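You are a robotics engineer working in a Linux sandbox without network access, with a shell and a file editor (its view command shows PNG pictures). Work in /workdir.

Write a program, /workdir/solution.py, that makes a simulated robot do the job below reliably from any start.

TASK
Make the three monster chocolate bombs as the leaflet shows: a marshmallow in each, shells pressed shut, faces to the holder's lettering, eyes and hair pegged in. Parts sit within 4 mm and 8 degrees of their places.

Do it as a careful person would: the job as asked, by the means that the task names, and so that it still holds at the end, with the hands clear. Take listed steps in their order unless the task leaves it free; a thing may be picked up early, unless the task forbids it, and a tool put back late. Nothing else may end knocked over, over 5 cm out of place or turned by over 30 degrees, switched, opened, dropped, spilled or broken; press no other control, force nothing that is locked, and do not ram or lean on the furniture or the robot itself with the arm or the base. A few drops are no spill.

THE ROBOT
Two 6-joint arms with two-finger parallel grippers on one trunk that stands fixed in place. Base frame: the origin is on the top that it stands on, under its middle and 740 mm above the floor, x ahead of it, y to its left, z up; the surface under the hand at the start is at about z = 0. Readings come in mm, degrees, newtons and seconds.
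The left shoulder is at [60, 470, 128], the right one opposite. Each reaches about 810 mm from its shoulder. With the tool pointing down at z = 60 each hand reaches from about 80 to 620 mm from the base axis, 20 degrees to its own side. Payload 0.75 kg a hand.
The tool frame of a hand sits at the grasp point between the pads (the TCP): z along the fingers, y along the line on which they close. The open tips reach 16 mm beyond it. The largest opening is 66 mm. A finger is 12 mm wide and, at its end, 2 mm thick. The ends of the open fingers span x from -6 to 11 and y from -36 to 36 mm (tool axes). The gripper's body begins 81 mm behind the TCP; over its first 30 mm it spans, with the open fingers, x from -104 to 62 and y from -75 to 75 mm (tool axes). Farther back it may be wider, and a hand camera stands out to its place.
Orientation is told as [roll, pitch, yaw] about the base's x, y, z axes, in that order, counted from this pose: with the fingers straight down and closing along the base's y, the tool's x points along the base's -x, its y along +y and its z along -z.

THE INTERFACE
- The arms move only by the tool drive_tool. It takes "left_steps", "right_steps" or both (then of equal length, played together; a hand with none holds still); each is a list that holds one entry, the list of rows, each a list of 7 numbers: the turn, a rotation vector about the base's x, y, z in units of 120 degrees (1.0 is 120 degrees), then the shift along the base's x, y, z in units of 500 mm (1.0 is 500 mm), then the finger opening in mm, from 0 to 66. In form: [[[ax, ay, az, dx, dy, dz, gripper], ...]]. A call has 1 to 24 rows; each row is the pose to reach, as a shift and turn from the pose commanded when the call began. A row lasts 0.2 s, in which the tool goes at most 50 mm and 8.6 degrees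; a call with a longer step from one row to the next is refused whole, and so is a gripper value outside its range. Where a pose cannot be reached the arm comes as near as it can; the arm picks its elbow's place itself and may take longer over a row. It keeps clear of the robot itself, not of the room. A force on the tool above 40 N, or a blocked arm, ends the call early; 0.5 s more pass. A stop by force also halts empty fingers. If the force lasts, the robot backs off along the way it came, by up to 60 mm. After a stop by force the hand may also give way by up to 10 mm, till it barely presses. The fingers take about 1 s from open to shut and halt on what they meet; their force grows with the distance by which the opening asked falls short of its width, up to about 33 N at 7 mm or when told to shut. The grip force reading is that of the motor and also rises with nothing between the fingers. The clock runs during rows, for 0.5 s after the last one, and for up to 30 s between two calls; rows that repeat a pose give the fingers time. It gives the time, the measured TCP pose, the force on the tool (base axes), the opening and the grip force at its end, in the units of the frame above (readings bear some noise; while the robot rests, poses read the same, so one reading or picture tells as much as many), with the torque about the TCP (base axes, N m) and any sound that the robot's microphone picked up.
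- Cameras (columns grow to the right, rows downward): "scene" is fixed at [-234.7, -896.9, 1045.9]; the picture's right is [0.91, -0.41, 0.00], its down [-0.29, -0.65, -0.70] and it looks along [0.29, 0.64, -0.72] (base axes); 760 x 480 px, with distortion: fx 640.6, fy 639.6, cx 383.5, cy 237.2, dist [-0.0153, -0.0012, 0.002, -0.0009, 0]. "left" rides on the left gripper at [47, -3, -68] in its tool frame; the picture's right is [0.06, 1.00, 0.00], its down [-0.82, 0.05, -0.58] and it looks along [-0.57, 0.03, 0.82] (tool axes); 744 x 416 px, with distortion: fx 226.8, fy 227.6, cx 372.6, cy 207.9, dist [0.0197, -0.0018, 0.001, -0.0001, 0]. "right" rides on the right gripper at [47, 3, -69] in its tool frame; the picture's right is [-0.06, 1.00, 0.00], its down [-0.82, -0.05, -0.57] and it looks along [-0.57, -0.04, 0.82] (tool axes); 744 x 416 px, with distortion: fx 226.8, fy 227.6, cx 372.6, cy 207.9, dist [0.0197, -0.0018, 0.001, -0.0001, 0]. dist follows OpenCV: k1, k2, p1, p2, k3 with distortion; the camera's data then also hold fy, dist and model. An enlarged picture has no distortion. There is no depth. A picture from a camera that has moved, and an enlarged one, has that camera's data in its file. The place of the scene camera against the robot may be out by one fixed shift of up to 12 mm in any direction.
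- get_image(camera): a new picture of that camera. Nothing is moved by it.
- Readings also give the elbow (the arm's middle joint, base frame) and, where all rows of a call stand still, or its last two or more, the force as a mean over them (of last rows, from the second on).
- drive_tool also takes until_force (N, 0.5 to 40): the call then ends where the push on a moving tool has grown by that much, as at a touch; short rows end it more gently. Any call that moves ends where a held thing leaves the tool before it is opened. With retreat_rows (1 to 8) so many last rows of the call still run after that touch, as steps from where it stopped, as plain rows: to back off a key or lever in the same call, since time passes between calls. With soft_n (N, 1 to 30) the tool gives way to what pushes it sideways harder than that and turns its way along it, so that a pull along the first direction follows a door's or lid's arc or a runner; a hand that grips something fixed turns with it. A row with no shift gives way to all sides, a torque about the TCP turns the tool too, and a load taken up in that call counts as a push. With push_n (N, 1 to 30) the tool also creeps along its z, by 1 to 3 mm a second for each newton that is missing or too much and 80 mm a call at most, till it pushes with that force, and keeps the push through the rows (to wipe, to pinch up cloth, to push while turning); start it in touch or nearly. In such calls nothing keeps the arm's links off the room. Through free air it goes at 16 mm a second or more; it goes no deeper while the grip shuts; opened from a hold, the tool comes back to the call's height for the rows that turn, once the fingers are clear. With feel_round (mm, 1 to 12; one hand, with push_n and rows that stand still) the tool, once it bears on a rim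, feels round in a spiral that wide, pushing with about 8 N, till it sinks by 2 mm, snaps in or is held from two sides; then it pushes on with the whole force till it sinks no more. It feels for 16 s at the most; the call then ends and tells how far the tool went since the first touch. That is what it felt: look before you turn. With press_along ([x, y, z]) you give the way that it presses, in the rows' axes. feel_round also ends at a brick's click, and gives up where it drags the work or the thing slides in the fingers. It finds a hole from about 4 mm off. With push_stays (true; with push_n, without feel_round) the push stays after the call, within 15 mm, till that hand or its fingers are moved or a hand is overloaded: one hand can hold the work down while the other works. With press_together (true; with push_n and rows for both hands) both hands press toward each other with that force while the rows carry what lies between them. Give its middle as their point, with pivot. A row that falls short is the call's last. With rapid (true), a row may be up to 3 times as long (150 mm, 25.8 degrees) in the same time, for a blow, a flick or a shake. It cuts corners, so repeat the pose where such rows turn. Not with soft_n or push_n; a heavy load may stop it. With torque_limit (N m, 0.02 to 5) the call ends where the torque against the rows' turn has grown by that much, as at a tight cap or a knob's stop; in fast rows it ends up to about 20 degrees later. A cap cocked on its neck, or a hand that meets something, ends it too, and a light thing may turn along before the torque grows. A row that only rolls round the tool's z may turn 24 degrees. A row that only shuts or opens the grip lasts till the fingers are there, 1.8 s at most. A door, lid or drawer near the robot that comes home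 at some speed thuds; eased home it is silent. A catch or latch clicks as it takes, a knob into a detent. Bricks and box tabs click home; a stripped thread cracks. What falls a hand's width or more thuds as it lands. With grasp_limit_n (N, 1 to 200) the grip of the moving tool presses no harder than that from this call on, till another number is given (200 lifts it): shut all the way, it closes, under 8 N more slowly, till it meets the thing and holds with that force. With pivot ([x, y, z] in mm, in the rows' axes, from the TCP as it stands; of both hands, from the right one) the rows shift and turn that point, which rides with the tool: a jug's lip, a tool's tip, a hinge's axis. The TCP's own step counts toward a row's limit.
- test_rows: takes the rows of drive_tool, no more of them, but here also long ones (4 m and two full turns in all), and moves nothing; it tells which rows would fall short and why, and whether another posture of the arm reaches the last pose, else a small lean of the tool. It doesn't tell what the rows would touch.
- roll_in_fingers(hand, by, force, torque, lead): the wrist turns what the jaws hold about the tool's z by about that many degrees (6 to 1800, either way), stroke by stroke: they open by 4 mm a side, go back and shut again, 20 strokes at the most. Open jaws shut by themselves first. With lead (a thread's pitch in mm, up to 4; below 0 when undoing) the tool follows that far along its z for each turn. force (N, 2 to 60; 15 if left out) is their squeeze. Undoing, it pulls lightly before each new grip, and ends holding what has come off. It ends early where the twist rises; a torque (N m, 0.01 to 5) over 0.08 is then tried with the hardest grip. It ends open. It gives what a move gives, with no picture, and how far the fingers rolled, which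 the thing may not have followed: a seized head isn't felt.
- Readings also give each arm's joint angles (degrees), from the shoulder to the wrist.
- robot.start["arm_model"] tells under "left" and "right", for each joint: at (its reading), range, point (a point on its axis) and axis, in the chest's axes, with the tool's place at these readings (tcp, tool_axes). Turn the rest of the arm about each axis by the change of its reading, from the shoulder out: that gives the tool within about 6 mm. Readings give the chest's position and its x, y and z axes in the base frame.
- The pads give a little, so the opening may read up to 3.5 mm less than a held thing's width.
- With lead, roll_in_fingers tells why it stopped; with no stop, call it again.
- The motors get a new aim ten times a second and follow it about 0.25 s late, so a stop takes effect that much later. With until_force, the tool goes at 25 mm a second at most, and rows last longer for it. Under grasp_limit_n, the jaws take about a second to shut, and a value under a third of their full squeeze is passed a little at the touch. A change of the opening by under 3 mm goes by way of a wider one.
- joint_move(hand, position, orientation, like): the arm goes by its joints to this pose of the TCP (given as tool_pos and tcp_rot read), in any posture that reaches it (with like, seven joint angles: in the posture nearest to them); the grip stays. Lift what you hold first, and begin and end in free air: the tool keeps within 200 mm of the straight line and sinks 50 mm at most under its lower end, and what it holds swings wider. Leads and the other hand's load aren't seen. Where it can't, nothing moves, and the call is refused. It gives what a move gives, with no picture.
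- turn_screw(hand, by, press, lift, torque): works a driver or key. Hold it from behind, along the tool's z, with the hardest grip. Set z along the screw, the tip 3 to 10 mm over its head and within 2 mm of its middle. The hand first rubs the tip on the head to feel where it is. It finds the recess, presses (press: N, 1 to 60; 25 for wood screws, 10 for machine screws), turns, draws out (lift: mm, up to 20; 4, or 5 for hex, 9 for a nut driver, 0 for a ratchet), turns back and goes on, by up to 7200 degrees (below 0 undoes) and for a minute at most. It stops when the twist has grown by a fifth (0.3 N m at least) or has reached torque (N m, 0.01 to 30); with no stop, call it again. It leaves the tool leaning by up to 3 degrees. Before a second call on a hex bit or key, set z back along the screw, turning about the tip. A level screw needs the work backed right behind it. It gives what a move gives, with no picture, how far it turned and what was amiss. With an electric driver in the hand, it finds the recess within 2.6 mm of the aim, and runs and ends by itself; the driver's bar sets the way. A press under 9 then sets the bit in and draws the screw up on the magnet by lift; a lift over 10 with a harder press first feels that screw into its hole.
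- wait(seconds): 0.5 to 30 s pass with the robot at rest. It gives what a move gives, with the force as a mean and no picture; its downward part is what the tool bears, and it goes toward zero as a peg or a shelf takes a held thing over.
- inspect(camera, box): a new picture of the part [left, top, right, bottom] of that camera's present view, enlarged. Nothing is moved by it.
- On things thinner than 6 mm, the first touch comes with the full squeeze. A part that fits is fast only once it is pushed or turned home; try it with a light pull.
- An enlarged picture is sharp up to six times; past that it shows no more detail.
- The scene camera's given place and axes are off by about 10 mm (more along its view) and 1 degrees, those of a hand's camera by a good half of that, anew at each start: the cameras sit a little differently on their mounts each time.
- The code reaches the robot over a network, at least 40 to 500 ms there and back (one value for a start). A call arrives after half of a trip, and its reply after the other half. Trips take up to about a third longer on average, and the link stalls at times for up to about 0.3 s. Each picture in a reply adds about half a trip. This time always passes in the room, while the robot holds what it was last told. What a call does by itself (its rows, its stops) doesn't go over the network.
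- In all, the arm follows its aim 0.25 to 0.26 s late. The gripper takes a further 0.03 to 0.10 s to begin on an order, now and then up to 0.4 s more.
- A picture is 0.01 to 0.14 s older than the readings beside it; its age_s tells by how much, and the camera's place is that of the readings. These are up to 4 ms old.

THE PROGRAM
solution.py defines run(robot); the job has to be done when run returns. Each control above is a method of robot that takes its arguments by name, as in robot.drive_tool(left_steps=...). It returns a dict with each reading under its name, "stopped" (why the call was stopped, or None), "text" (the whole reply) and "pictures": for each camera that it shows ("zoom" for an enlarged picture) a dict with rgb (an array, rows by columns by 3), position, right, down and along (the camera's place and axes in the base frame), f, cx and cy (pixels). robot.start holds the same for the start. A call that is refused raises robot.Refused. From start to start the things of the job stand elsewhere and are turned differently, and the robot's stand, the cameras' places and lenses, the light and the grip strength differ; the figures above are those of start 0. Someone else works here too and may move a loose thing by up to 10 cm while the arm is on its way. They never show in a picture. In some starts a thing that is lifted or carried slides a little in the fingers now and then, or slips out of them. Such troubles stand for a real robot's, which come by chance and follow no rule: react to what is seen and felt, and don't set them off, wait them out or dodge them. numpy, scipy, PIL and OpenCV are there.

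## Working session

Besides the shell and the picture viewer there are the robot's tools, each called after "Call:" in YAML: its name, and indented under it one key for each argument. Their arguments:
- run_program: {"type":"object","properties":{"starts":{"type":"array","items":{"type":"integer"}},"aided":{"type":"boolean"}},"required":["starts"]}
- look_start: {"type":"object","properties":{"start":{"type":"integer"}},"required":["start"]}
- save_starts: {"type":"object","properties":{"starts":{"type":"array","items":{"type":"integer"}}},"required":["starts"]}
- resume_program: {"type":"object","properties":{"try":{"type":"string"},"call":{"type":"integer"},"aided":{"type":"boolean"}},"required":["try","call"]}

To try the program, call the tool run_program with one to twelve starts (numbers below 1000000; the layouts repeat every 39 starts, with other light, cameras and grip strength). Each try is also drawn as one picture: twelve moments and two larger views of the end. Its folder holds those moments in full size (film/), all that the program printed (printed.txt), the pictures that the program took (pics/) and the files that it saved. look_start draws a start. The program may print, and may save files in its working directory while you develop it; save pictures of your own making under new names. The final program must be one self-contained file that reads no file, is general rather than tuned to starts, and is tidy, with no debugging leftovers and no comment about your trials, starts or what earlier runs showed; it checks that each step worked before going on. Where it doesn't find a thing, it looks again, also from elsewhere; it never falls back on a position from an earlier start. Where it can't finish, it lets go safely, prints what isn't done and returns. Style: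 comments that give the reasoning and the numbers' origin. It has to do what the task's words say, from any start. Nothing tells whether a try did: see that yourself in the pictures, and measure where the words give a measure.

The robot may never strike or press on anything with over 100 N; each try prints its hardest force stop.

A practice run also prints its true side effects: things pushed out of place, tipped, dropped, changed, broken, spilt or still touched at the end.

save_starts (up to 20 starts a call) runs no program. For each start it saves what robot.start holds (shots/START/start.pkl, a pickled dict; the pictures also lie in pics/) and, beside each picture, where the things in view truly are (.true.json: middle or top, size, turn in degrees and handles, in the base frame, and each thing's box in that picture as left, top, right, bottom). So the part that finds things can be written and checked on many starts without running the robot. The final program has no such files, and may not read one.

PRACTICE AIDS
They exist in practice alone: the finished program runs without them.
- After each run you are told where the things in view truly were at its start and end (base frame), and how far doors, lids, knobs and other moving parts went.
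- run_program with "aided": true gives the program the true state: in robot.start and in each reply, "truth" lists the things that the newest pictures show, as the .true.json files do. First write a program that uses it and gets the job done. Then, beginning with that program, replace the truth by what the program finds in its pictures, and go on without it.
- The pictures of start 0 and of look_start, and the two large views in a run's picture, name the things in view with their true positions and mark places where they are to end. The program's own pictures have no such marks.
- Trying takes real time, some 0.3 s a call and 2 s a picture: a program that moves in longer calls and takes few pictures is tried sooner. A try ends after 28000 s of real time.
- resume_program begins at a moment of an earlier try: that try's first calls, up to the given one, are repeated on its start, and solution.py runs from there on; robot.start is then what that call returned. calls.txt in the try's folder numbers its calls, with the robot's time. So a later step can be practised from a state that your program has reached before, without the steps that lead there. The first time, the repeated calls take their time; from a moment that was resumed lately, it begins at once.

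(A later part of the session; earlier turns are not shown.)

```bash
cd /workdir && cat src/h_plan.py
```

```text
# ---------------------------------------------------------------- planning

# The hand as points in the tool frame, from the given sizes and from pictures of it.
HAND_BODY = np.concatenate([
    grid([-33, 33], np.linspace(-75, 75, 13), [-75]), grid([-33, 33], [-75, 75], [-103]),
    grid([41, 62], np.linspace(-24, 24, 5), [-76]), grid([62], [-24, 0, 24], [-88, -100]),
    grid([-55, -68, -80, -92], np.linspace(-24, 24, 5), [-97]), grid([-104], np.linspace(-24, 24, 5), [-108, -128, -148]),
    lathe((45, -150), (45, -200), (45, -240), count=8)])
# The fingertips reach this far past the axis of a part; the hand waits this far above its work.
OVERSHOOT, HOVER = 3.0, 32.0
# No loose part stands taller than this, wherever someone may have put it.
CRUISE = 62.0
LEANS = np.arange(-180, 180, 7.5)


def finger_points(gap):
    sections = np.array([finger_section(back, gap) for back in (0, 2.5, 5, 8, 12, 17, 23, 30, 39, 50, 62)])
    finger = np.concatenate([sections, (sections[:, :2] + sections[:, 2:]) / 2], 1).reshape(-1, 3)
    return np.r_[finger, finger * [1, -1, 1]]


def grasps(kind, spins):
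    """Tool poses in a part's frame that close across its axis, by spin about it and lean to it."""
    spin, lean = grid(spins, LEANS).T
    height = np.interp(abs(lean), [0, 45, 90, 135, 180], kind.grip)
    return shift(height[:, None] * Z) @ downward(spin, lean) @ shift(OVERSHOOT * Z - TIP)


def strain(arm, q):
    """A cost that grows as a posture nears the joints' limits, or the last 25 mm of the arm's reach."""
    leeway = arm.leeway(q)
    return np.where(leeway > 0, (np.maximum(20 - leeway, 0) / 12) ** 2 + np.maximum(48 - q[..., 2], 0) / 12, np.inf)


def working_costs(world, arm, tools, opening, part):
    """How awkward it is to come straight down to each tool pose; infinite where it cannot be done."""
    lean, roll = angle(axis_of(tools), -Z), abs(angle(tools[:, :3, 1], Z) - 90)
    costs = np.where((lean < (72 if part.kind.rights_at else 56)) & (roll < (12 if part.kind.slim else 20)),
                     (lean / 40) ** 2 + np.maximum(roll - 12, 0), np.inf)
    able = np.isfinite(costs)
    costs[able] += np.maximum(*(strain(arm, arm.solve(shift(up * Z) @ tools[able])) for up in (0, HOVER)))
    for T in world.mishaps:
        costs += 2 * (norm(place(tools) - place(T)) < 12) * (angle(tools[:, :3, 0], T[:3, 0]) < 25)
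    # For a shell the fingertips may at a pinch be planned into the ground: they hold it when they stop short.
    for points, rises, least, ample, pinch in ((HAND_BODY, [0, 20, 40], 4, 16, 0), (finger_points(opening), [0, 7], 0.3, 3.5, 3)):
        able = np.isfinite(costs)
        room = np.min([world.clearance(apply(tools[able], points) + up * Z, [part]).min(1) for up in rises], 0)
        costs[able] += np.where(room > least - pinch * (not part.kind.slim), 4 * (np.maximum(ample - room, 0) / (ample - least)) ** 2, np.inf)
    return costs


class Seat:
    """A place for a part of one kind, fixed to a slab or to the part in another seat.

    The part first meets its base entry mm above the seat, and is pushed home with this force.
    """

    def __init__(self, world, kind, base, offset, entry=0.0, force=0.0):
        self.world, self.kind, self.base, self.offset = world, kind, base, offset
        self.entry, self.force, self.part, self.tries = entry, force, None, 0

    @property
    def pose(self):
        return (self.base.part.pose if isinstance(self.base, Seat) else self.world.slabs[self.base]) @ self.offset

    @property
    def bottom(self):
        """The height of the lowest that can be seen of a part in this seat."""
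        return self.pose[2, 3] + (4 if self.kind.pegged else self.kind.foot)

    def holds(self, part):
        """Whether a part sits here as it should, with a margin on the task's 4 mm and 8 degrees."""
        if part.kind is MARSHMALLOWS:
            # It is the same either way up, and may slide by 2 mm when the face goes on, so it is centred finely.
            allowed = 3.4 if part is self.part else min(1.4 + 0.4 * self.tries, 3.4)
            return norm((part.centre - place(self.pose))[:2]) < allowed and abs(axis_of(part.pose)[2]) > 0.996
        # Shells are centred by what they sit in.
        off = place(part.pose) - place(self.pose)
        return norm(off[:2]) < 4 and abs(off[2]) < 4.5 and angle(axis_of(part.pose), Z) < (5 if part.kind.faced else 6)

    def cocks(self, part):
        """Whether a face is nearly on its bottom shell, but rides on the rim with one side of its lip."""
        return part.kind.faced and norm(place(part.pose) - place(self.pose)) < 9 and angle(axis_of(part.pose), Z) < 25

    def blocked_by(self, part):
        return norm(part.centre - apply(self.pose, [self.kind.middle])[0]) < 0.4 * (part.kind.width + self.kind.width)

    def take(self, part):
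        """Count a part as seated. A round one takes the seat's axes, for what is built on it."""
        if not part.kind.faced:
            part.pose = shift((part.centre - place(self.pose)) * [1, 1, 0]) @ self.pose
        self.part = part


def level_spins(pose, step=15):
    """Spins about a part's axis, beginning with one at which the fingers close on the level."""
    return np.arange(0, 360, step) + heading(pose[2, :3])


def opening_for(width, letting_go=False):
    return min(width + (5.5 if letting_go else 10), OPEN)


def resting_places(world, arms, part, tilts):
    """Seats where a part can be put down at these tilts, to be taken in another way or by the other hand."""
    kind, mat = part.kind, world.slabs[MAT]
    points = apply(mat, grid(np.arange(-125, 126, 25), np.arange(-350, 351, 25), [0]))
    room = world.clearance(points[:, None] + ring(kind.width / 2 + 14, 14, 12), [part]).min(1)
    points = points[(room > 12) & (world.floor(points) == MAT_TOP) & (world.clearance(points + 14 * Z, [part]) > 12)]
    reaches = np.array([norm((points - place(arm.base))[:, :2]) for arm in arms])
    # Wanted: a place well within each arm's reach, and places that both can reach; all with room around.
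    chosen, roomy = [], world.clearance(points[:, None] + ring(75, 30, 12), [part]).mean(1)
    for wish in (abs(reaches[0] - 380), abs(reaches[1] - 380), abs(reaches[1] - 450), reaches.max(0), reaches.max(0)):
        apart = np.min([norm(points - other) for other in chosen] + [np.full(len(points), 99)], 0)
        chosen.append(points[np.argmin(wish - 9 * roomy + 0.1 * norm(points - part.centre) + 999 * (apart < 60))])
    seats = [Seat(world, kind, MAT, inverse(mat) @ lying(kind, point, tilt, yaw)) for point in chosen for tilt in tilts
             for yaw in (np.arange(0, 360, 45) if tilt % 180 or kind.faced else [0])]
    if kind.pegged:
        holes = BOARD_HOLES[world.clearance(apply(world.slabs[BOARD], BOARD_HOLES + 14 * Z), [part]) > 12]
        seats += [Seat(world, kind, BOARD, shift(hole - PEG_LENGTH * Z), PEG_LENGTH, TOUCH) for hole in holes[::2]]
    return seats


Leg = namedtuple('Leg', 'cost part arm grasp seat')


def first_leg(world, arms, part, goal, detours):
    """The first pick and place on the cheapest way to the goal, by way of resting places if allowed.

    A grasp stays the same from pick to place. A round part may turn about its axis meanwhile,
    so only its lean must suit both ends; a face must also keep its spin, while a marshmallow
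    may even swap ends. The way of an overturned shell ends where it can fall upright.
    """
    kind = part.kind

    def table(pose, opening, sighted):
        tools = pose @ grasps(kind, level_spins(part.pose if kind.faced else pose))
        costs = np.array([working_costs(world, arm, tools, opening, part) for arm in arms])
        # A flat line of sight confuses a thing's height with its place.
        sight = angle(apply(tools, [place(arms[0].mount)])[:, 0] - place(tools), Z)
        costs += sighted * (np.maximum(sight - 38, 0) / 22) ** 2
        return costs.reshape(len(arms), -1, len(LEANS))

    def shared(costs):
        if kind is MARSHMALLOWS:
            costs = np.minimum(costs, np.roll(costs, len(LEANS) // 2, -1))
        return costs if kind.faced else costs.min(1, keepdims=True)

    goals = resting_places(world, arms, part, kind.rights_at - np.array([0, 15])) if kind.rights_at else [goal]
    seats = goals + (resting_places(world, arms, part, kind.steady) if detours else [])
    ends = np.array([shared(table(seat.pose, opening_for(kind.width, seat is goal), seat is goal)) for seat in seats])
    flat = ends.reshape(len(seats), -1)
    # Every further pick and place costs as much as one rather awkward grasp.
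    between = np.array([(flat + row).min(1) for row in flat]) + 4
    onward = np.array([angle(axis_of(seat.pose), Z) / 15 * (seat is not goal) if seat in goals else np.inf for seat in seats])
    for _ in range(3):
        onward = np.minimum(onward, (between + onward).min(1))
    totals = table(part.pose, opening_for(kind.width), bool(kind.rights_at)) + ends + onward[:, None, None, None]
    seat, arm, spin, lean = np.unravel_index(totals.argmin(), totals.shape)
    return Leg(totals.min(), part, arms[arm], grasps(kind, level_spins(part.pose))[spin * len(LEANS) + lean], seats[seat])


def endwise_leg(world, arm, part):
    """For a lying part beside which no finger fits: it is taken by its two ends and laid down in the open."""
    kind = part.kind
    holds = shift(kind.middle) @ downward(*grid(level_spins(part.pose), [-90, 90]).T) @ turn(Z, 90) @ shift(OVERSHOOT * Z - TIP)

    def costs(pose):
        return working_costs(world, arm, pose @ holds, opening_for(kind.top), part)
    seat = min(resting_places(world, [arm, arm], part, [90]), key=lambda seat: costs(seat.pose).min())
    return Leg(costs(part.pose).min() + costs(seat.pose).min(), part, arm, holds[costs(part.pose).argmin()], seat)


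def raised(arm, q, height):
    """The posture with the hand so much higher; beyond its reach the shoulder alone lifts it."""
    higher = arm.solve(shift(height * Z) @ arm.forward(q))
    return higher if arm.leeway(higher) > 0 else q - np.eye(6)[1] * height / 9


def home(arm):
    """Folded up on its own side, out of the other arm's way."""
    return arm.solve(shift(place(arm.base) + [230, 0, 92]) @ downward(0))


def way_to(world, arm, goal, gap, load, part):
    """Postures that take the hand, and the load (points in the tool frame), to goal as low as is safe."""
    points = np.r_[HAND_BODY, finger_points(gap), load]
    ends = np.array([arm.joints, goal])
    tools = arm.forward(ends)
    lows = apply(tools, points)[..., 2].min(1)
    far = norm(np.diff(place(tools), axis=0))[0] > 70 or norm(rotation_between(*tools)) > 30
    rooms = world.clearance(apply(tools, points), [part]).min(1)
    # Failing the direct way, the arm goes by its home, or folds up before it swings round.
    for via in ([], [home(arm)], [np.r_[q[0], home(arm)[1:]] for q in ends]):
        for height in [0] * (not far) + [CRUISE + up for up in (0, 20, 40, 70, 100)]:
            first, last = (raised(arm, q, max(height - low, 0)) for q, low in zip(ends, lows))
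            way = [ends[0], first, *via, last, goal]
            path = arm.forward(np.concatenate([np.linspace(a, b, 6 + int(abs(a - b).max() / 1.5)) for a, b in zip(way, way[1:])]))
            swept = apply(path, points)
            # Near its ends a way cannot have more room than they have; elsewhere it keeps 10 mm.
            away = norm((place(path)[:, None] - place(tools))[..., :2])
            needed = np.minimum((np.minimum(0.7 * rooms, rooms - 2) + 0.06 * away).min(1), 10)
            if (world.clearance(swept, [part]).min(1) > needed).all() and swept[..., 2].min() > min(*lows, CRUISE) - 8:
                return way[1:]
    raise Trouble(f'there is no free way for the {arm.hand} hand')


def vantage(world, arms, point, slant, earlier=(), distance=200):
    """An arm and posture whose camera sees a point between its open fingers, slant degrees off the vertical.

    Good ones are close by, have a free line of sight and differ from the earlier views.
    """
    yaw, pitch, extra = grid(np.arange(0, 360, 15), [0, -12, -24, 12], [0, -10, -22]).T
    bearing = slant + extra + pitch
    sight = axis_of(downward(yaw, -(slant + extra)))
    cameras = point - distance * sight
    costs = np.where((bearing > 5) & (bearing < 55), abs(pitch) / 40 - extra / 6, np.inf)
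    line = point - sight[:, None] * np.arange(14, 120, 6)[:, None]
    costs += np.maximum(8 - world.clearance(line).min(1), 0) / 2
    for other in [spot.point for spot in world.spots] + [thing.centre for thing in world.parts]:
        if 9 < norm(other - point) < 70:
            costs += np.maximum(20 - norm(np.cross(other - point, sight)), 0) / 4
    for view in earlier:
        costs += np.maximum(70 - abs(wrap(yaw - heading(point - place(view.pose)))), 0) / 10
    options = []
    for arm in arms:
        tools = shift(cameras) @ downward(yaw, pitch) @ shift(-place(arm.mount))
        q = arm.solve(tools)
        total = costs + strain(arm, q) + np.nan_to_num(abs(q - arm.joints) @ [3, 1, 1, 1, 1, 0.7]) / 150
        able = np.flatnonzero(np.isfinite(total))
        hand = apply(tools[able], np.r_[HAND_BODY, finger_points(OPEN)])
        safe = (world.clearance(hand).min(1) > 18) & (hand[..., 2].min(1) > CRUISE)
        options += [(total[k], arm, q[k]) for k in able[safe]]
    if not options:
        raise Trouble(f'there is no place from which to look at {point.round()}')
    return min(options, key=lambda option: option[0])[1:]
```

```bash
cd /workdir && cat src/j_job.py
```

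```text
# ---------------------------------------------------------------- the job

# The shells snap shut at 5 to 10 N; the press is repeated harder if that is not heard.
PRESSES = (12, 17, 22)
# The fingertips go this much deeper round a face than the planning, which keeps them clear of the ground.
SINK = 2.3
# Where a peg is tried next if it meets no hole, along and across the camera's line of sight.
PECKS = np.array([[0, 0], [0, 0], [1.7, 0], [-1.7, 0], [0, 1.5], [0, -1.5]])


def recipe(world):
    """The seats of all parts, in the leaflet's order of steps."""
    # A shell's x is where the mouth goes: toward the lettering, on the holder's -y side.
    bowls = [Seat(world, BOWLS[colour], HOLDER, shift(case + 2.3 * Z) @ turn(Z, -90), 4) for colour, case in zip(COLOURS, CASES)]
    fillings = [Seat(world, MARSHMALLOWS, bowl, shift(9 * Z)) for bowl in bowls]
    faces = [Seat(world, FACES[colour], bowl, shift(BOWL_HEIGHT * Z), LIP, TOUCH) for colour, bowl in zip(COLOURS, bowls)]
    pegs = [Seat(world, kind, face, shift(socket - PEG_LENGTH * Z), PEG_LENGTH, TOUCH)
            for kind, sockets in ((EYES, SOCKETS[:2]), (TUFTS, SOCKETS[2:])) for face in faces for socket in sockets]
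    return bowls + fillings + faces + pegs


class Job(Scout):
    """Fills the seats one by one.

    A step that fails raises Trouble and leaves notes for recover(): leads are places where a
    lost part may be, and doubted is a base that did not look as expected.
    """

    def __init__(self, robot):
        super().__init__(robot)
        self.seats, self.leads = recipe(self.world), []
        self.carrier = self.taken_at = self.doubted = self.vouched = None
        self.upset = False

    def loose(self, kind):
        return [part for part in self.world.parts if part.kind.stands_for is kind and all(part is not seat.part for seat in self.seats)]

    def seats_on(self, base):
        return [seat for seat in self.seats if seat.base is base]

    def lose(self, part, why, foot=None):
        """Forget a part that is not where it should be, and note where to look for it."""
        point = part.centre
        point[2] = SPOT_HEIGHT + (self.world.floor(point[None])[0] if foot is None else foot)
        self.leads.append(Spot(part.kind.family, point, 1))
        self.world.parts.remove(part)
        if part is self.held:
            self.held = None
        return Trouble(f'the {part.kind.name} {why}')

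    def vacate(self, seat, why):
        """Count a seated part as lost, and all that was built on it."""
        for above in self.seats_on(seat):
            if above.part:
                self.vacate(above, why)
        part, seat.part = seat.part, None
        return self.lose(part, why, seat.bottom)

    # ------------------------------------------------------------ checking

    def match(self, base, view, lean=1.5):
        """Refit a slab, or the shell in a seat with the parts on it masked. False if it is not there."""
        if not isinstance(base, Seat):
            slabs = self.world.slabs
            T, agreement = fit(base, slabs[base], [view], (3, 2, 1.5, 1), np.array([2, 2, 0.3, 0.01, 0.01, 0.2]))
            if agreement > 0.5:
                slabs[base] = shift([*T[:2, 3], slabs[base][2, 3]]) @ turn(Z, heading(T[:3, 0]))
            return agreement > 0.5
        shell, clear = base.part, view.clear.copy()
        filled = [seat for seat in self.seats_on(base) if seat.part]
        for seat in filled:
            view.hide(apply(seat.part.pose, seat.kind.shape.points), 1)
        upright = tipped_to(shift((base.pose[2, 3] - shell.pose[2, 3]) * Z) @ shell.pose, Z)
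        T, agreement = refit(shell.kind, upright, view, [2, 2, 1], [lean, lean, 4] if shell.kind.faced else [0.5, 0.5, 0.01])
        view.clear = clear
        if sound(shell.kind, agreement):
            for seat in filled:
                seat.part.pose = T @ inverse(shell.pose) @ seat.part.pose
            shell.pose = T
        return sound(shell.kind, agreement)

    def recheck(self, seat):
        """Look with free hands at a seated shell, and see which pegs a face really has."""
        shell, views = seat.part, []
        top = apply(shell.pose, [(shell.kind.top + 12) * Z])[0]
        for _ in range(3):
            views.append(self.look_from(top, 12, views, apply(shell.pose, shell.kind.bounds * [1.1, 1.1, 1.5]), 160))
            if self.match(seat, views[-1], 4):
                break
        else:
            return False
        for socket in self.seats_on(seat) * shell.kind.faced:
            filled = upright_in(socket, views[-1])
            if socket.part and not filled:
                print('Trouble:', self.vacate(socket, 'is not straight in its socket'))
            elif filled and not socket.part:
                self.world.parts = [part for part in self.world.parts if norm(place(part.pose) - place(socket.pose)) > 7]
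                self.world.parts.append(Part(socket.kind, socket.pose))
                socket.take(self.world.parts[-1])
        return True

    def find_holder(self):
        """Someone may have moved the holder, and with it all that it carries."""
        move = self.find_slab(HOLDER)
        for seat in self.seats:
            if seat.part:
                seat.part.pose = move @ seat.part.pose

    def search_seats(self, kind):
        """Look for a missing part in the empty seats of its size, which the wide views leave out."""
        for seat in self.seats:
            if self.missing(kind) and not seat.part and self.ready(seat) and seat.kind.width == kind.width:
                self.examine(Spot(kind.family, np.r_[seat.pose[:2, 3], seat.bottom + SPOT_HEIGHT], 1))

    def capped(self, seat):
        """Whether a loose face lies on the shell in this seat, and hides it."""
        lid = self.seats_on(seat)[-1]
        if lid.kind.faced:
            self.search_seats(lid.kind)
        return lid.kind.faced and any(lid.blocked_by(face) for face in self.loose(lid.kind))

    def settle_doubt(self, base):
        """Find out what has become of a slab or a seated shell."""
        if base is BOARD:
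            self.find_slab(BOARD)
        elif base is HOLDER:
            self.find_holder()
        elif not self.recheck(base):
            self.find_holder()
            if not self.recheck(base) and not self.capped(base):
                raise self.vacate(base, 'has left its place')
        self.vouched = base

    # ------------------------------------------------------------ picking

    def plan(self, goal):
        """The first leg toward filling a seat.

        Like parts are shared out among the like seats so that few need a detour, which counts as 12.
        """
        parts = self.loose(goal.kind)
        # Whatever lies in the seat must be moved first: to sit better, or out of the way.
        for part in [part for kind in KINDS for part in self.loose(kind) if goal.blocked_by(part)][:1]:
            parts = [part]
            if part.kind.stands_for is not goal.kind:
                goal = resting_places(self.world, self.arms, part, part.kind.steady)[0]
        seats = [goal] + [seat for seat in self.seats if seat.kind is goal.kind and seat is not goal and not seat.part and self.ready(seat)]
        legs = [[first_leg(self.world, self.arms, part, seat, False) for part in parts] for seat in seats[:len(parts)]]
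        costs = np.minimum([[leg.cost for leg in row] for row in legs], 12)
        # Easy parts go first, which makes room round the others.
        costs[0] *= 1.1
        leg = legs[0][linear_sum_assignment(costs)[1][0]]
        for part in sorted(parts, key=lambda part: part is not leg.part):
            if leg.cost > (8 if part is leg.part else 99):
                leg = first_leg(self.world, self.arms, part, goal, True)
        if not np.isfinite(leg.cost) and parts[0].kind.slim:
            leg = min((endwise_leg(self.world, arm, part) for arm in self.arms for part in parts), key=lambda leg: leg.cost)
        if not np.isfinite(leg.cost):
            raise self.lose(parts[0], 'cannot be taken as it seems to lie')
        return leg

    def grasp(self, arm, part, tool):
        """Come down on a part and close the fingers. False if they do not hold its width."""
        # A face is held by its form only below its rim, so the fingers go nearly to the ground.
        room = self.world.clearance(apply(tool, finger_points(arm.opening)), [part]).min()
        tool = shift(-min(SINK * part.kind.faced, room + 2) * Z) @ tool
        arm.descend(tool, 1.3)
        if arm.above(tool) < -2.5:
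            # A joint has broken free of its friction and let the hand sink too deep.
            arm.descend(tool, 1.3)
        if arm.above(tool) < 5:
            arm.grip(0, grasp_limit_n=part.kind.force)
        part.hold = inverse(arm.pose) @ part.pose
        part.hold[1, 3] -= apply(part.hold, [part.kind.middle])[0, 1]
        if self.holding(arm, part):
            return True
        arm.grip(opening_for(part.span))
        return False

    @staticmethod
    def holding(arm, part):
        """The pads give, so the gap reads up to 3.5 mm less than the width."""
        return -5.5 < arm.gap - part.span < 2

    def pick(self, leg):
        """Take a part as planned, having looked once more where it is."""
        part, arm, kind = leg.part, leg.arm, leg.part.kind
        foot, part.hold = part.bottom, inverse(leg.grasp)
        self.travel(arm, arm.reach(shift(HOVER * Z) @ part.pose @ leg.grasp), opening_for(part.span), part)
        if not follow(part, self.look(arm, apply(part.pose, kind.bounds * 1.35))):
            raise self.lose(part, 'is no longer where it was', foot)
        if not self.grasp(arm, part, part.pose @ leg.grasp):
            raise self.lose(part, 'was not between the fingers as it should be', foot)
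        self.held, self.carrier, self.taken_at, arm.snapped = part, arm, arm.pose, False
        self.rise(arm)

    def put_back(self):
        """Return the held part to where it came from, to be looked at anew; unless it has fallen."""
        part, arm = self.held, self.carrier
        arm.grip(0)
        if not self.holding(arm, part):
            part.pose = arm.pose @ part.hold
            self.lose(part, 'has slipped')
            return
        self.rise(arm, 15)
        self.travel(arm, arm.reach(shift(HOVER * Z) @ self.taken_at), part=part)
        arm.descend(self.taken_at, 2)
        arm.grip(opening_for(part.span))
        self.lose(part, 'was put back', part.bottom)

    # ------------------------------------------------------------ placing

    def cheapest(self, arm, tools, opening, part, degrees=100):
        """The least awkward of these tool poses; turning the hand by so many degrees costs 1."""
        turns = norm(rotation_between(arm.pose, tools))
        costs = working_costs(self.world, arm, tools, opening, part) + turns / degrees
        if not np.isfinite(costs.min()):
            self.world.mishaps.append(tools[turns.argmin()])
            raise Trouble(f'the hand finds no room for its work on the {part.kind.name}')
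        return tools[costs.argmin()]

    def tool_for(self, arm, seat, degrees):
        """A tool pose that puts the held part on its seat; a round part may take any spin."""
        part, spins = self.held, np.zeros(1)
        if not part.kind.faced:
            spins = level_spins(seat.pose, 7.5) + 90 - heading(part.hold[1, :3])
        target = seat.pose @ turn(Z, spins)
        if part.kind is MARSHMALLOWS:
            target = np.r_[target, target @ shift(2 * part.kind.middle) @ turn(turn(Z, heading(part.hold[1, :3]))[:3, 0], 180)]
        # At the end of its reach the hand may have to leave the part a little aslant; it settles when let go.
        for slants in ([0], [-4, 4], [-9, 9] if seat.base is MAT else [-6, 6]):
            holds = shift(place(part.hold)) @ turn(Y, slants) @ shift(-place(part.hold)) @ part.hold
            with suppress(Trouble):
                return self.cheapest(arm, np.concatenate(target @ inverse(holds)[:, None]), opening_for(part.span, True), part, degrees)
        raise Trouble(f'the hand finds no way to put the {part.kind.name} down')

    def stand_off(self, arm, tool, seat):
        """A posture above a tool pose, drawn back till the camera sees the seat clear of the held part."""
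        part = self.held
        tools = shift((HOVER + seat.entry - 6) * Z - np.arange(0, 61, 4)[:, None] * unit(tool[:3, 0] * [1, 1, 0])) @ tool
        points = np.r_[HAND_BODY, finger_points(arm.gap), apply(part.hold, part.kind.bounds)]
        able = (arm.leeway(arm.solve(tools)) > 0) & (self.world.clearance(apply(tools, points), [part]).min(1) > 5)
        held, placed = (apply(T @ part.hold, [part.kind.middle])[..., 0, :] - place(arm.mount) for T in (np.eye(4), inverse(tools) @ tool))
        apart = heading(placed[:, [2, 0]]) - heading(held[[2, 0]])
        return arm.reach(tools[np.argmin(abs(apart - (11.5 + 0.26 * part.kind.width)) + 99 * ~able + 0.01 * np.arange(len(tools)))])

    def surroundings(self, seat):
        """Points that a picture should hold to show a seat and what it belongs to."""
        if isinstance(seat.base, Seat):
            return apply(seat.base.part.pose, seat.base.kind.bounds * 1.1)
        return apply(seat.pose, ring(20 if seat.base is MAT else 65, 0, 12))

    def line_up(self, arm, seat):
        """Bring the held part near a seat, look how it is held and where the seat is; returns the tool's goal."""
        part = self.held
        for _ in range(2):
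            tool = self.tool_for(arm, seat, 100)
            self.travel(arm, self.stand_off(arm, tool, seat), part=part)
            view = self.look(arm, np.r_[apply(arm.pose @ part.hold, part.kind.bounds * 1.2), self.surroundings(seat)])
            if not self.holding(arm, part) or not check_hold(part, view):
                raise Trouble(f'the {part.kind.name} is not in the fingers as it was')
            view.hide(apply(view.tool @ part.hold, part.kind.shape.points), 1)
            if seat.base is not MAT and not self.match(seat.base, view) and seat.base is not self.vouched:
                self.doubted = seat.base
                self.world.mishaps.append(tool)
                raise Trouble(f'the place for the {part.kind.name} is not as it was')
            if seat.kind.faced and isinstance(seat.base, Seat):
                # This is the last chance to see the marshmallow.
                filling = self.seats_on(seat.base)[0]
                if not (follow(filling.part, view) and filling.holds(filling.part)):
                    raise self.vacate(filling, 'has moved in its shell')
            tool = self.tool_for(arm, seat, 8)
            # What the camera has measured holds only for nearly the same posture.
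            if norm(rotation_between(arm.pose, tool)) < 12:
                break
        return tool

    def lifts_bomb(self, arm, seat):
        """Raise a peg by less than a paper case is deep, and see whether the bomb comes with it."""
        face, before = seat.base.part, arm.tip
        self.rise(arm, 11)
        view = self.look(arm, self.surroundings(seat))
        view.hide(apply(view.tool @ self.held.hold, seat.kind.shape.points), 1)
        T, _ = max((refit(face.kind, shift(share * (arm.tip - before)) @ face.pose, view, [2, 2, 1], [3, 3, 4]) for share in (0, 1)),
                   key=lambda result: result[1])
        return T[2, 3] > face.pose[2, 3] + 3.5

    def lead_in(self, arm, seat):
        """Lower the held part into its seat. If it lands on the rim, lift it, look and try again."""
        part = self.held
        for tries, peck in enumerate(PECKS[:None if seat.kind.pegged else 3]):
            tool = self.line_up(arm, seat)
            tool = shift(unit(tool[:3, :2].T * [1, 1, 0]).T @ peck) @ tool
            if seat.force:
                arm.descend(shift((seat.entry + 2) * Z) @ tool, 0.7)
                arm.bear_down(tool, seat.force)
            else:
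                arm.descend(tool, 1.0)
            # Heights are good to 2 mm, seldom worse; a peg on the rim stands 8 mm too high.
            height, stalled = arm.above(tool), arm.pose
            low = height < (2.5 if seat.kind.pegged and not tries else 4.2 + SINK * seat.kind.faced)
            # A face's lip has 2 mm of play; much farther aside, it rides on the rim.
            if arm.snapped or low and not (seat.kind.faced and norm(arm.miss(tool)[:2]) > 3.2):
                return
            if seat.kind.pegged and isinstance(seat.base, Seat) and self.lifts_bomb(arm, seat):
                arm.bear_down(stalled, seat.force)
                return
            if part.kind.slim and height > 4.2:
                # A touch at another height than the rim's shows an error in depth, which the picture could not.
                sight = unit(place(arm.mount) - apply(part.hold, [part.kind.middle])[0])
                steep = tool[2, :3] @ sight
                part.hold = shift(np.clip(seat.entry - height, -10, 3) * steep / (steep**2 + 0.25) * sight) @ part.hold
            self.rise(arm, HOVER - arm.above(stalled))
        self.world.mishaps.append(tool)
        self.doubted = None if seat.base is MAT else seat.base
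        raise Trouble(f'the {seat.kind.name} does not go in')

    def put(self, arm, seat):
        """Set the held part on a seat, let go, and look whether it has stayed there."""
        part, kind = self.held, self.held.kind
        self.lead_in(arm, seat)
        # Any spring left in the joints would push the part aside as the fingers open.
        arm.ease()
        arm.grip(opening_for(part.span, True))
        self.held, part.pose = None, seat.pose
        seat.tries += 1
        self.rise(arm)
        part.shut = arm.snapped and kind.faced
        view = self.look(arm, np.r_[apply(part.pose, kind.bounds * 1.35), self.surroundings(seat)])
        if kind.pegged and isinstance(seat.base, Seat):
            if not covered(seat, view):
                self.doubted = seat.base
                raise self.lose(part, 'did not stay in its socket', seat.bottom)
        elif not follow(part, view) and not part.shut:
            raise self.lose(part, 'did not stay as it was put', part.bottom)
        if kind is MARSHMALLOWS and isinstance(seat.base, Seat):
            view.hide(apply(part.pose, kind.shape.points), 1)
            self.match(seat.base, view)

    def tip_over(self, arm, seat):
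        """Let an overturned shell go where it can fall upright; it then has to be found anew."""
        part = self.held
        tool = self.tool_for(arm, seat, 100)
        self.travel(arm, arm.reach(shift(HOVER * Z) @ tool), part=part)
        arm.descend(tool, 3)
        arm.grip(OPEN)
        self.rise(arm)
        # It rolls on by about its radius, the way that its axis swings.
        part.pose = shift(place(seat.pose) - SHELL * axis_of(seat.pose) * [1, 1, 0])
        self.lose(part, 'was let go')

    def working_arm(self, tools, opening, part):
        """The arm and the tool pose, out of these, that suit best."""
        costs = [working_costs(self.world, arm, tools, opening, part).min() + self.parked(arm) for arm in self.arms]
        arm = self.arms[np.argmin(costs)]
        return arm, self.cheapest(arm, tools, opening, part)

    def hover_over(self, face, tools, opening):
        """Take a hand above the best of these tool poses. Returns it, and that pose as it sees the face from there."""
        arm, tool = self.working_arm(tools, opening, face)
        self.travel(arm, arm.reach(shift(HOVER * Z) @ tool), opening)
        before = place(face.pose)
        if not follow(face, self.look(arm, apply(face.pose, face.kind.bounds * 1.2))):
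            self.world.mishaps.append(tool)
            raise self.lose(face, 'is not as it was put', face.bottom)
        return arm, shift(place(face.pose) - before) @ tool

    def press_shut(self, face, seat):
        """Press on a face's crown with the closed fingertips till the shells are heard to snap."""
        turns = downward(*grid(np.arange(0, 360, 15), np.arange(-30, 31, 10)).T)
        for force in PRESSES:
            if face.shut:
                break
            arm, tool = self.hover_over(face, shift(place(face.pose) + (SHELL + 0.5) * Z) @ turns @ shift(-TIP), 2)
            if not seat.holds(face):
                break
            arm.snapped = False
            arm.descend(shift(3 * Z) @ tool, 1.0)
            arm.bear_down(tool, force)
            self.rise(arm)
            # Shells that sit flush after the hardest press have snapped unheard.
            face.shut = arm.snapped or (force == PRESSES[-1] and place(face.pose)[2] < place(seat.pose)[2] + 1.5)
        return face.shut

    def square_up(self, face, seat):
        """Squeeze a cocked face and its bottom shell along the way that it leans, so that its lip drops in."""
        seat.tries += 1
        local = inverse(seat.pose) @ face.pose
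        spins = heading(axis_of(local)) + grid([-90, 90], [-30, -15, 0, 15, 30]).sum(1)
        arm, tool = self.hover_over(face, shift(place(face.pose) - place(seat.pose)) @ seat.pose @ grasps(face.kind, spins), OPEN)
        self.grasp(arm, face, shift((seat.pose[2, 3] - face.pose[2, 3]) * Z) @ tool)
        arm.grip(OPEN)
        self.rise(arm)
        face.pose = seat.pose @ turn(Z, heading(local[:3, 0]))
        if not follow(face, self.look(arm, apply(face.pose, face.kind.bounds * 1.35))):
            raise self.lose(face, 'did not drop into place', seat.bottom)

    def straighten(self, seat):
        """Turn a finished bomb in its case till it faces the lettering; the pegs tend to turn it."""
        face = seat.part
        for _ in range(5):
            if not self.recheck(seat):
                self.settle_doubt(seat)
            target = seat.base.pose @ seat.offset
            off, turns = (place(face.pose) - place(target)) * [1, 1, 0], rotation_between(target, face.pose)
            # A case centres its bomb to 2.2 mm, which is better than the two arms agree; only a gross offset tells.
            off = off * (norm(off) > 6)
            if abs(turns[2]) < 3 and norm(turns[:2]) < 5.5 and not off.any():
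                return True
            arm, tool = self.working_arm(face.pose @ grasps(face.kind, np.arange(0, 360, 15)), OPEN, face)
            grasp = inverse(face.pose) @ tool
            self.travel(arm, arm.reach(shift(HOVER * Z) @ tool), OPEN)
            self.match(seat, self.look(arm, apply(face.pose, face.kind.bounds * 1.3)), 4)
            if self.grasp(arm, face, face.pose @ grasp):
                # It is barely lifted, so that it cannot fall.
                spot = place(face.pose) - off + Z
                arm.drive([arm.reach(shift(spot - place(target)) @ target @ inverse(face.hold))], pace=0.15, push=0)
                move = arm.pose @ face.hold @ inverse(face.pose)
                arm.grip(OPEN)
                for part in [face] + [socket.part for socket in self.seats_on(seat) if socket.part]:
                    part.pose = move @ part.pose
            self.rise(arm)
        return False

    # ------------------------------------------------------------ the course of the work

    def recover(self):
        """After any trouble: free the hand, take it clear, and look for whatever is in doubt."""
        if self.held:
            self.put_back()
        for arm in self.arms:
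            if self.upset and not self.parked(arm):
                self.rise(arm)
        self.upset = False
        if self.doubted:
            base, self.doubted = self.doubted, None
            self.settle_doubt(base)
        while self.leads:
            lead = self.leads.pop()
            if self.lacking(lead.family):
                self.examine(lead)
            if self.lacking(lead.family):
                self.take_stock(self.views_round(lead.point), lead.point)

    def advance(self, goal):
        """One step toward filling a seat: accept a part that sits there, look for one, or move one."""
        if goal.part or not self.ready(goal):
            return
        parts = self.loose(goal.kind)
        there = next((part for part in parts if part.shut or goal.holds(part)), None)
        if there and (not goal.kind.faced or self.press_shut(there, goal)):
            goal.take(there)
            self.vouched = None
        elif parts and goal.cocks(parts[0]) and goal.tries < 5:
            self.square_up(parts[0], goal)
        elif parts:
            leg = self.plan(goal)
            tool = leg.part.pose @ leg.grasp
            try:
                self.pick(leg)
                (self.tip_over if leg.part.kind.rights_at else self.put)(leg.arm, leg.seat)
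            except Trouble:
                self.world.mishaps.append(tool)
                raise
        else:
            self.look_for(goal.kind)

    def look_for(self, wanted):
        """Search the holder for a missing part, then all the table."""
        self.find_holder()
        self.search_seats(wanted)
        if self.loose(wanted):
            return
        # One of the loose parts may have been taken for something else, so start afresh.
        for kind in KINDS:
            if kind.family == wanted.family and self.rounds:
                self.world.parts = [part for part in self.world.parts if part not in self.loose(kind)]
        self.search_all()

    def ready(self, seat):
        """Whether the earlier steps on this seat's bomb are done."""
        if not isinstance(seat.base, Seat):
            return True
        return bool(seat.base.part) and (not seat.kind.faced or bool(self.seats_on(seat.base)[0].part))

    def attempt(self, step, *arguments):
        """Do a step with free hands and fresh knowledge; report any trouble and leave it to the next.

        A ValueError comes from a fit that has nothing to go on.
        """
        try:
            self.recover()
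            return step(*arguments)
        except (Trouble, ValueError) as trouble:
            print('Trouble:', trouble)
            self.upset = True

    def due(self, seat):
        """Whether a seat can be worked on; after five searches of the table a missing part is given up."""
        return not seat.part and self.ready(seat) and bool(self.rounds < 5 or self.leads or self.loose(seat.kind))

    def build(self):
        """Fill the seats, always the earliest step first, then true up the bombs. Returns what is left undone."""
        faces, crooked = [seat for seat in self.seats if seat.kind.faced], []
        for _ in range(3):
            turns = [seat for seat in self.seats for _ in range(12)]
            while seat := next(filter(self.due, turns), None):
                turns.remove(seat)
                self.attempt(self.advance, seat)
            self.attempt(self.find_holder)
            crooked = [seat for seat in faces if seat.part and not self.attempt(self.straighten, seat)]
            if all(seat.part for seat in self.seats) and not crooked:
                break
        return ([f'one {seat.kind.name} is not in place' for seat in self.seats if not seat.part]
                + [f'the {seat.kind.name} is not seen to sit straight' for seat in crooked])

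    def leave(self):
        """Let go of anything still held, low down, and fold both arms away."""
        with suppress(Trouble):
            if self.held:
                self.put_back()
        with suppress(Trouble):
            if self.held:
                self.carrier.descend(shift((self.taken_at[2, 3] - self.carrier.pose[2, 3]) * Z) @ self.carrier.pose, 9)
                self.carrier.grip(OPEN)
        for arm in self.arms:
            with suppress(Trouble):
                self.park(arm)

    def work(self):
        """Do the whole job. Returns what is left undone."""
        while self.rounds < 3:
            self.attempt(lambda: self.take_stock(self.calibrate()))
            if LEAFLET in self.world.slabs:
                self.sought = KINDS + OVERTURNED
                return self.build()
            self.rounds += 1
        return ['the holder was not found, so nothing is built']


def run(robot):
    job = Job(robot)
    undone = job.work()
    job.leave()
    print('Not done: ' + '; '.join(undone) if undone else 'All three bombs are made.')
```

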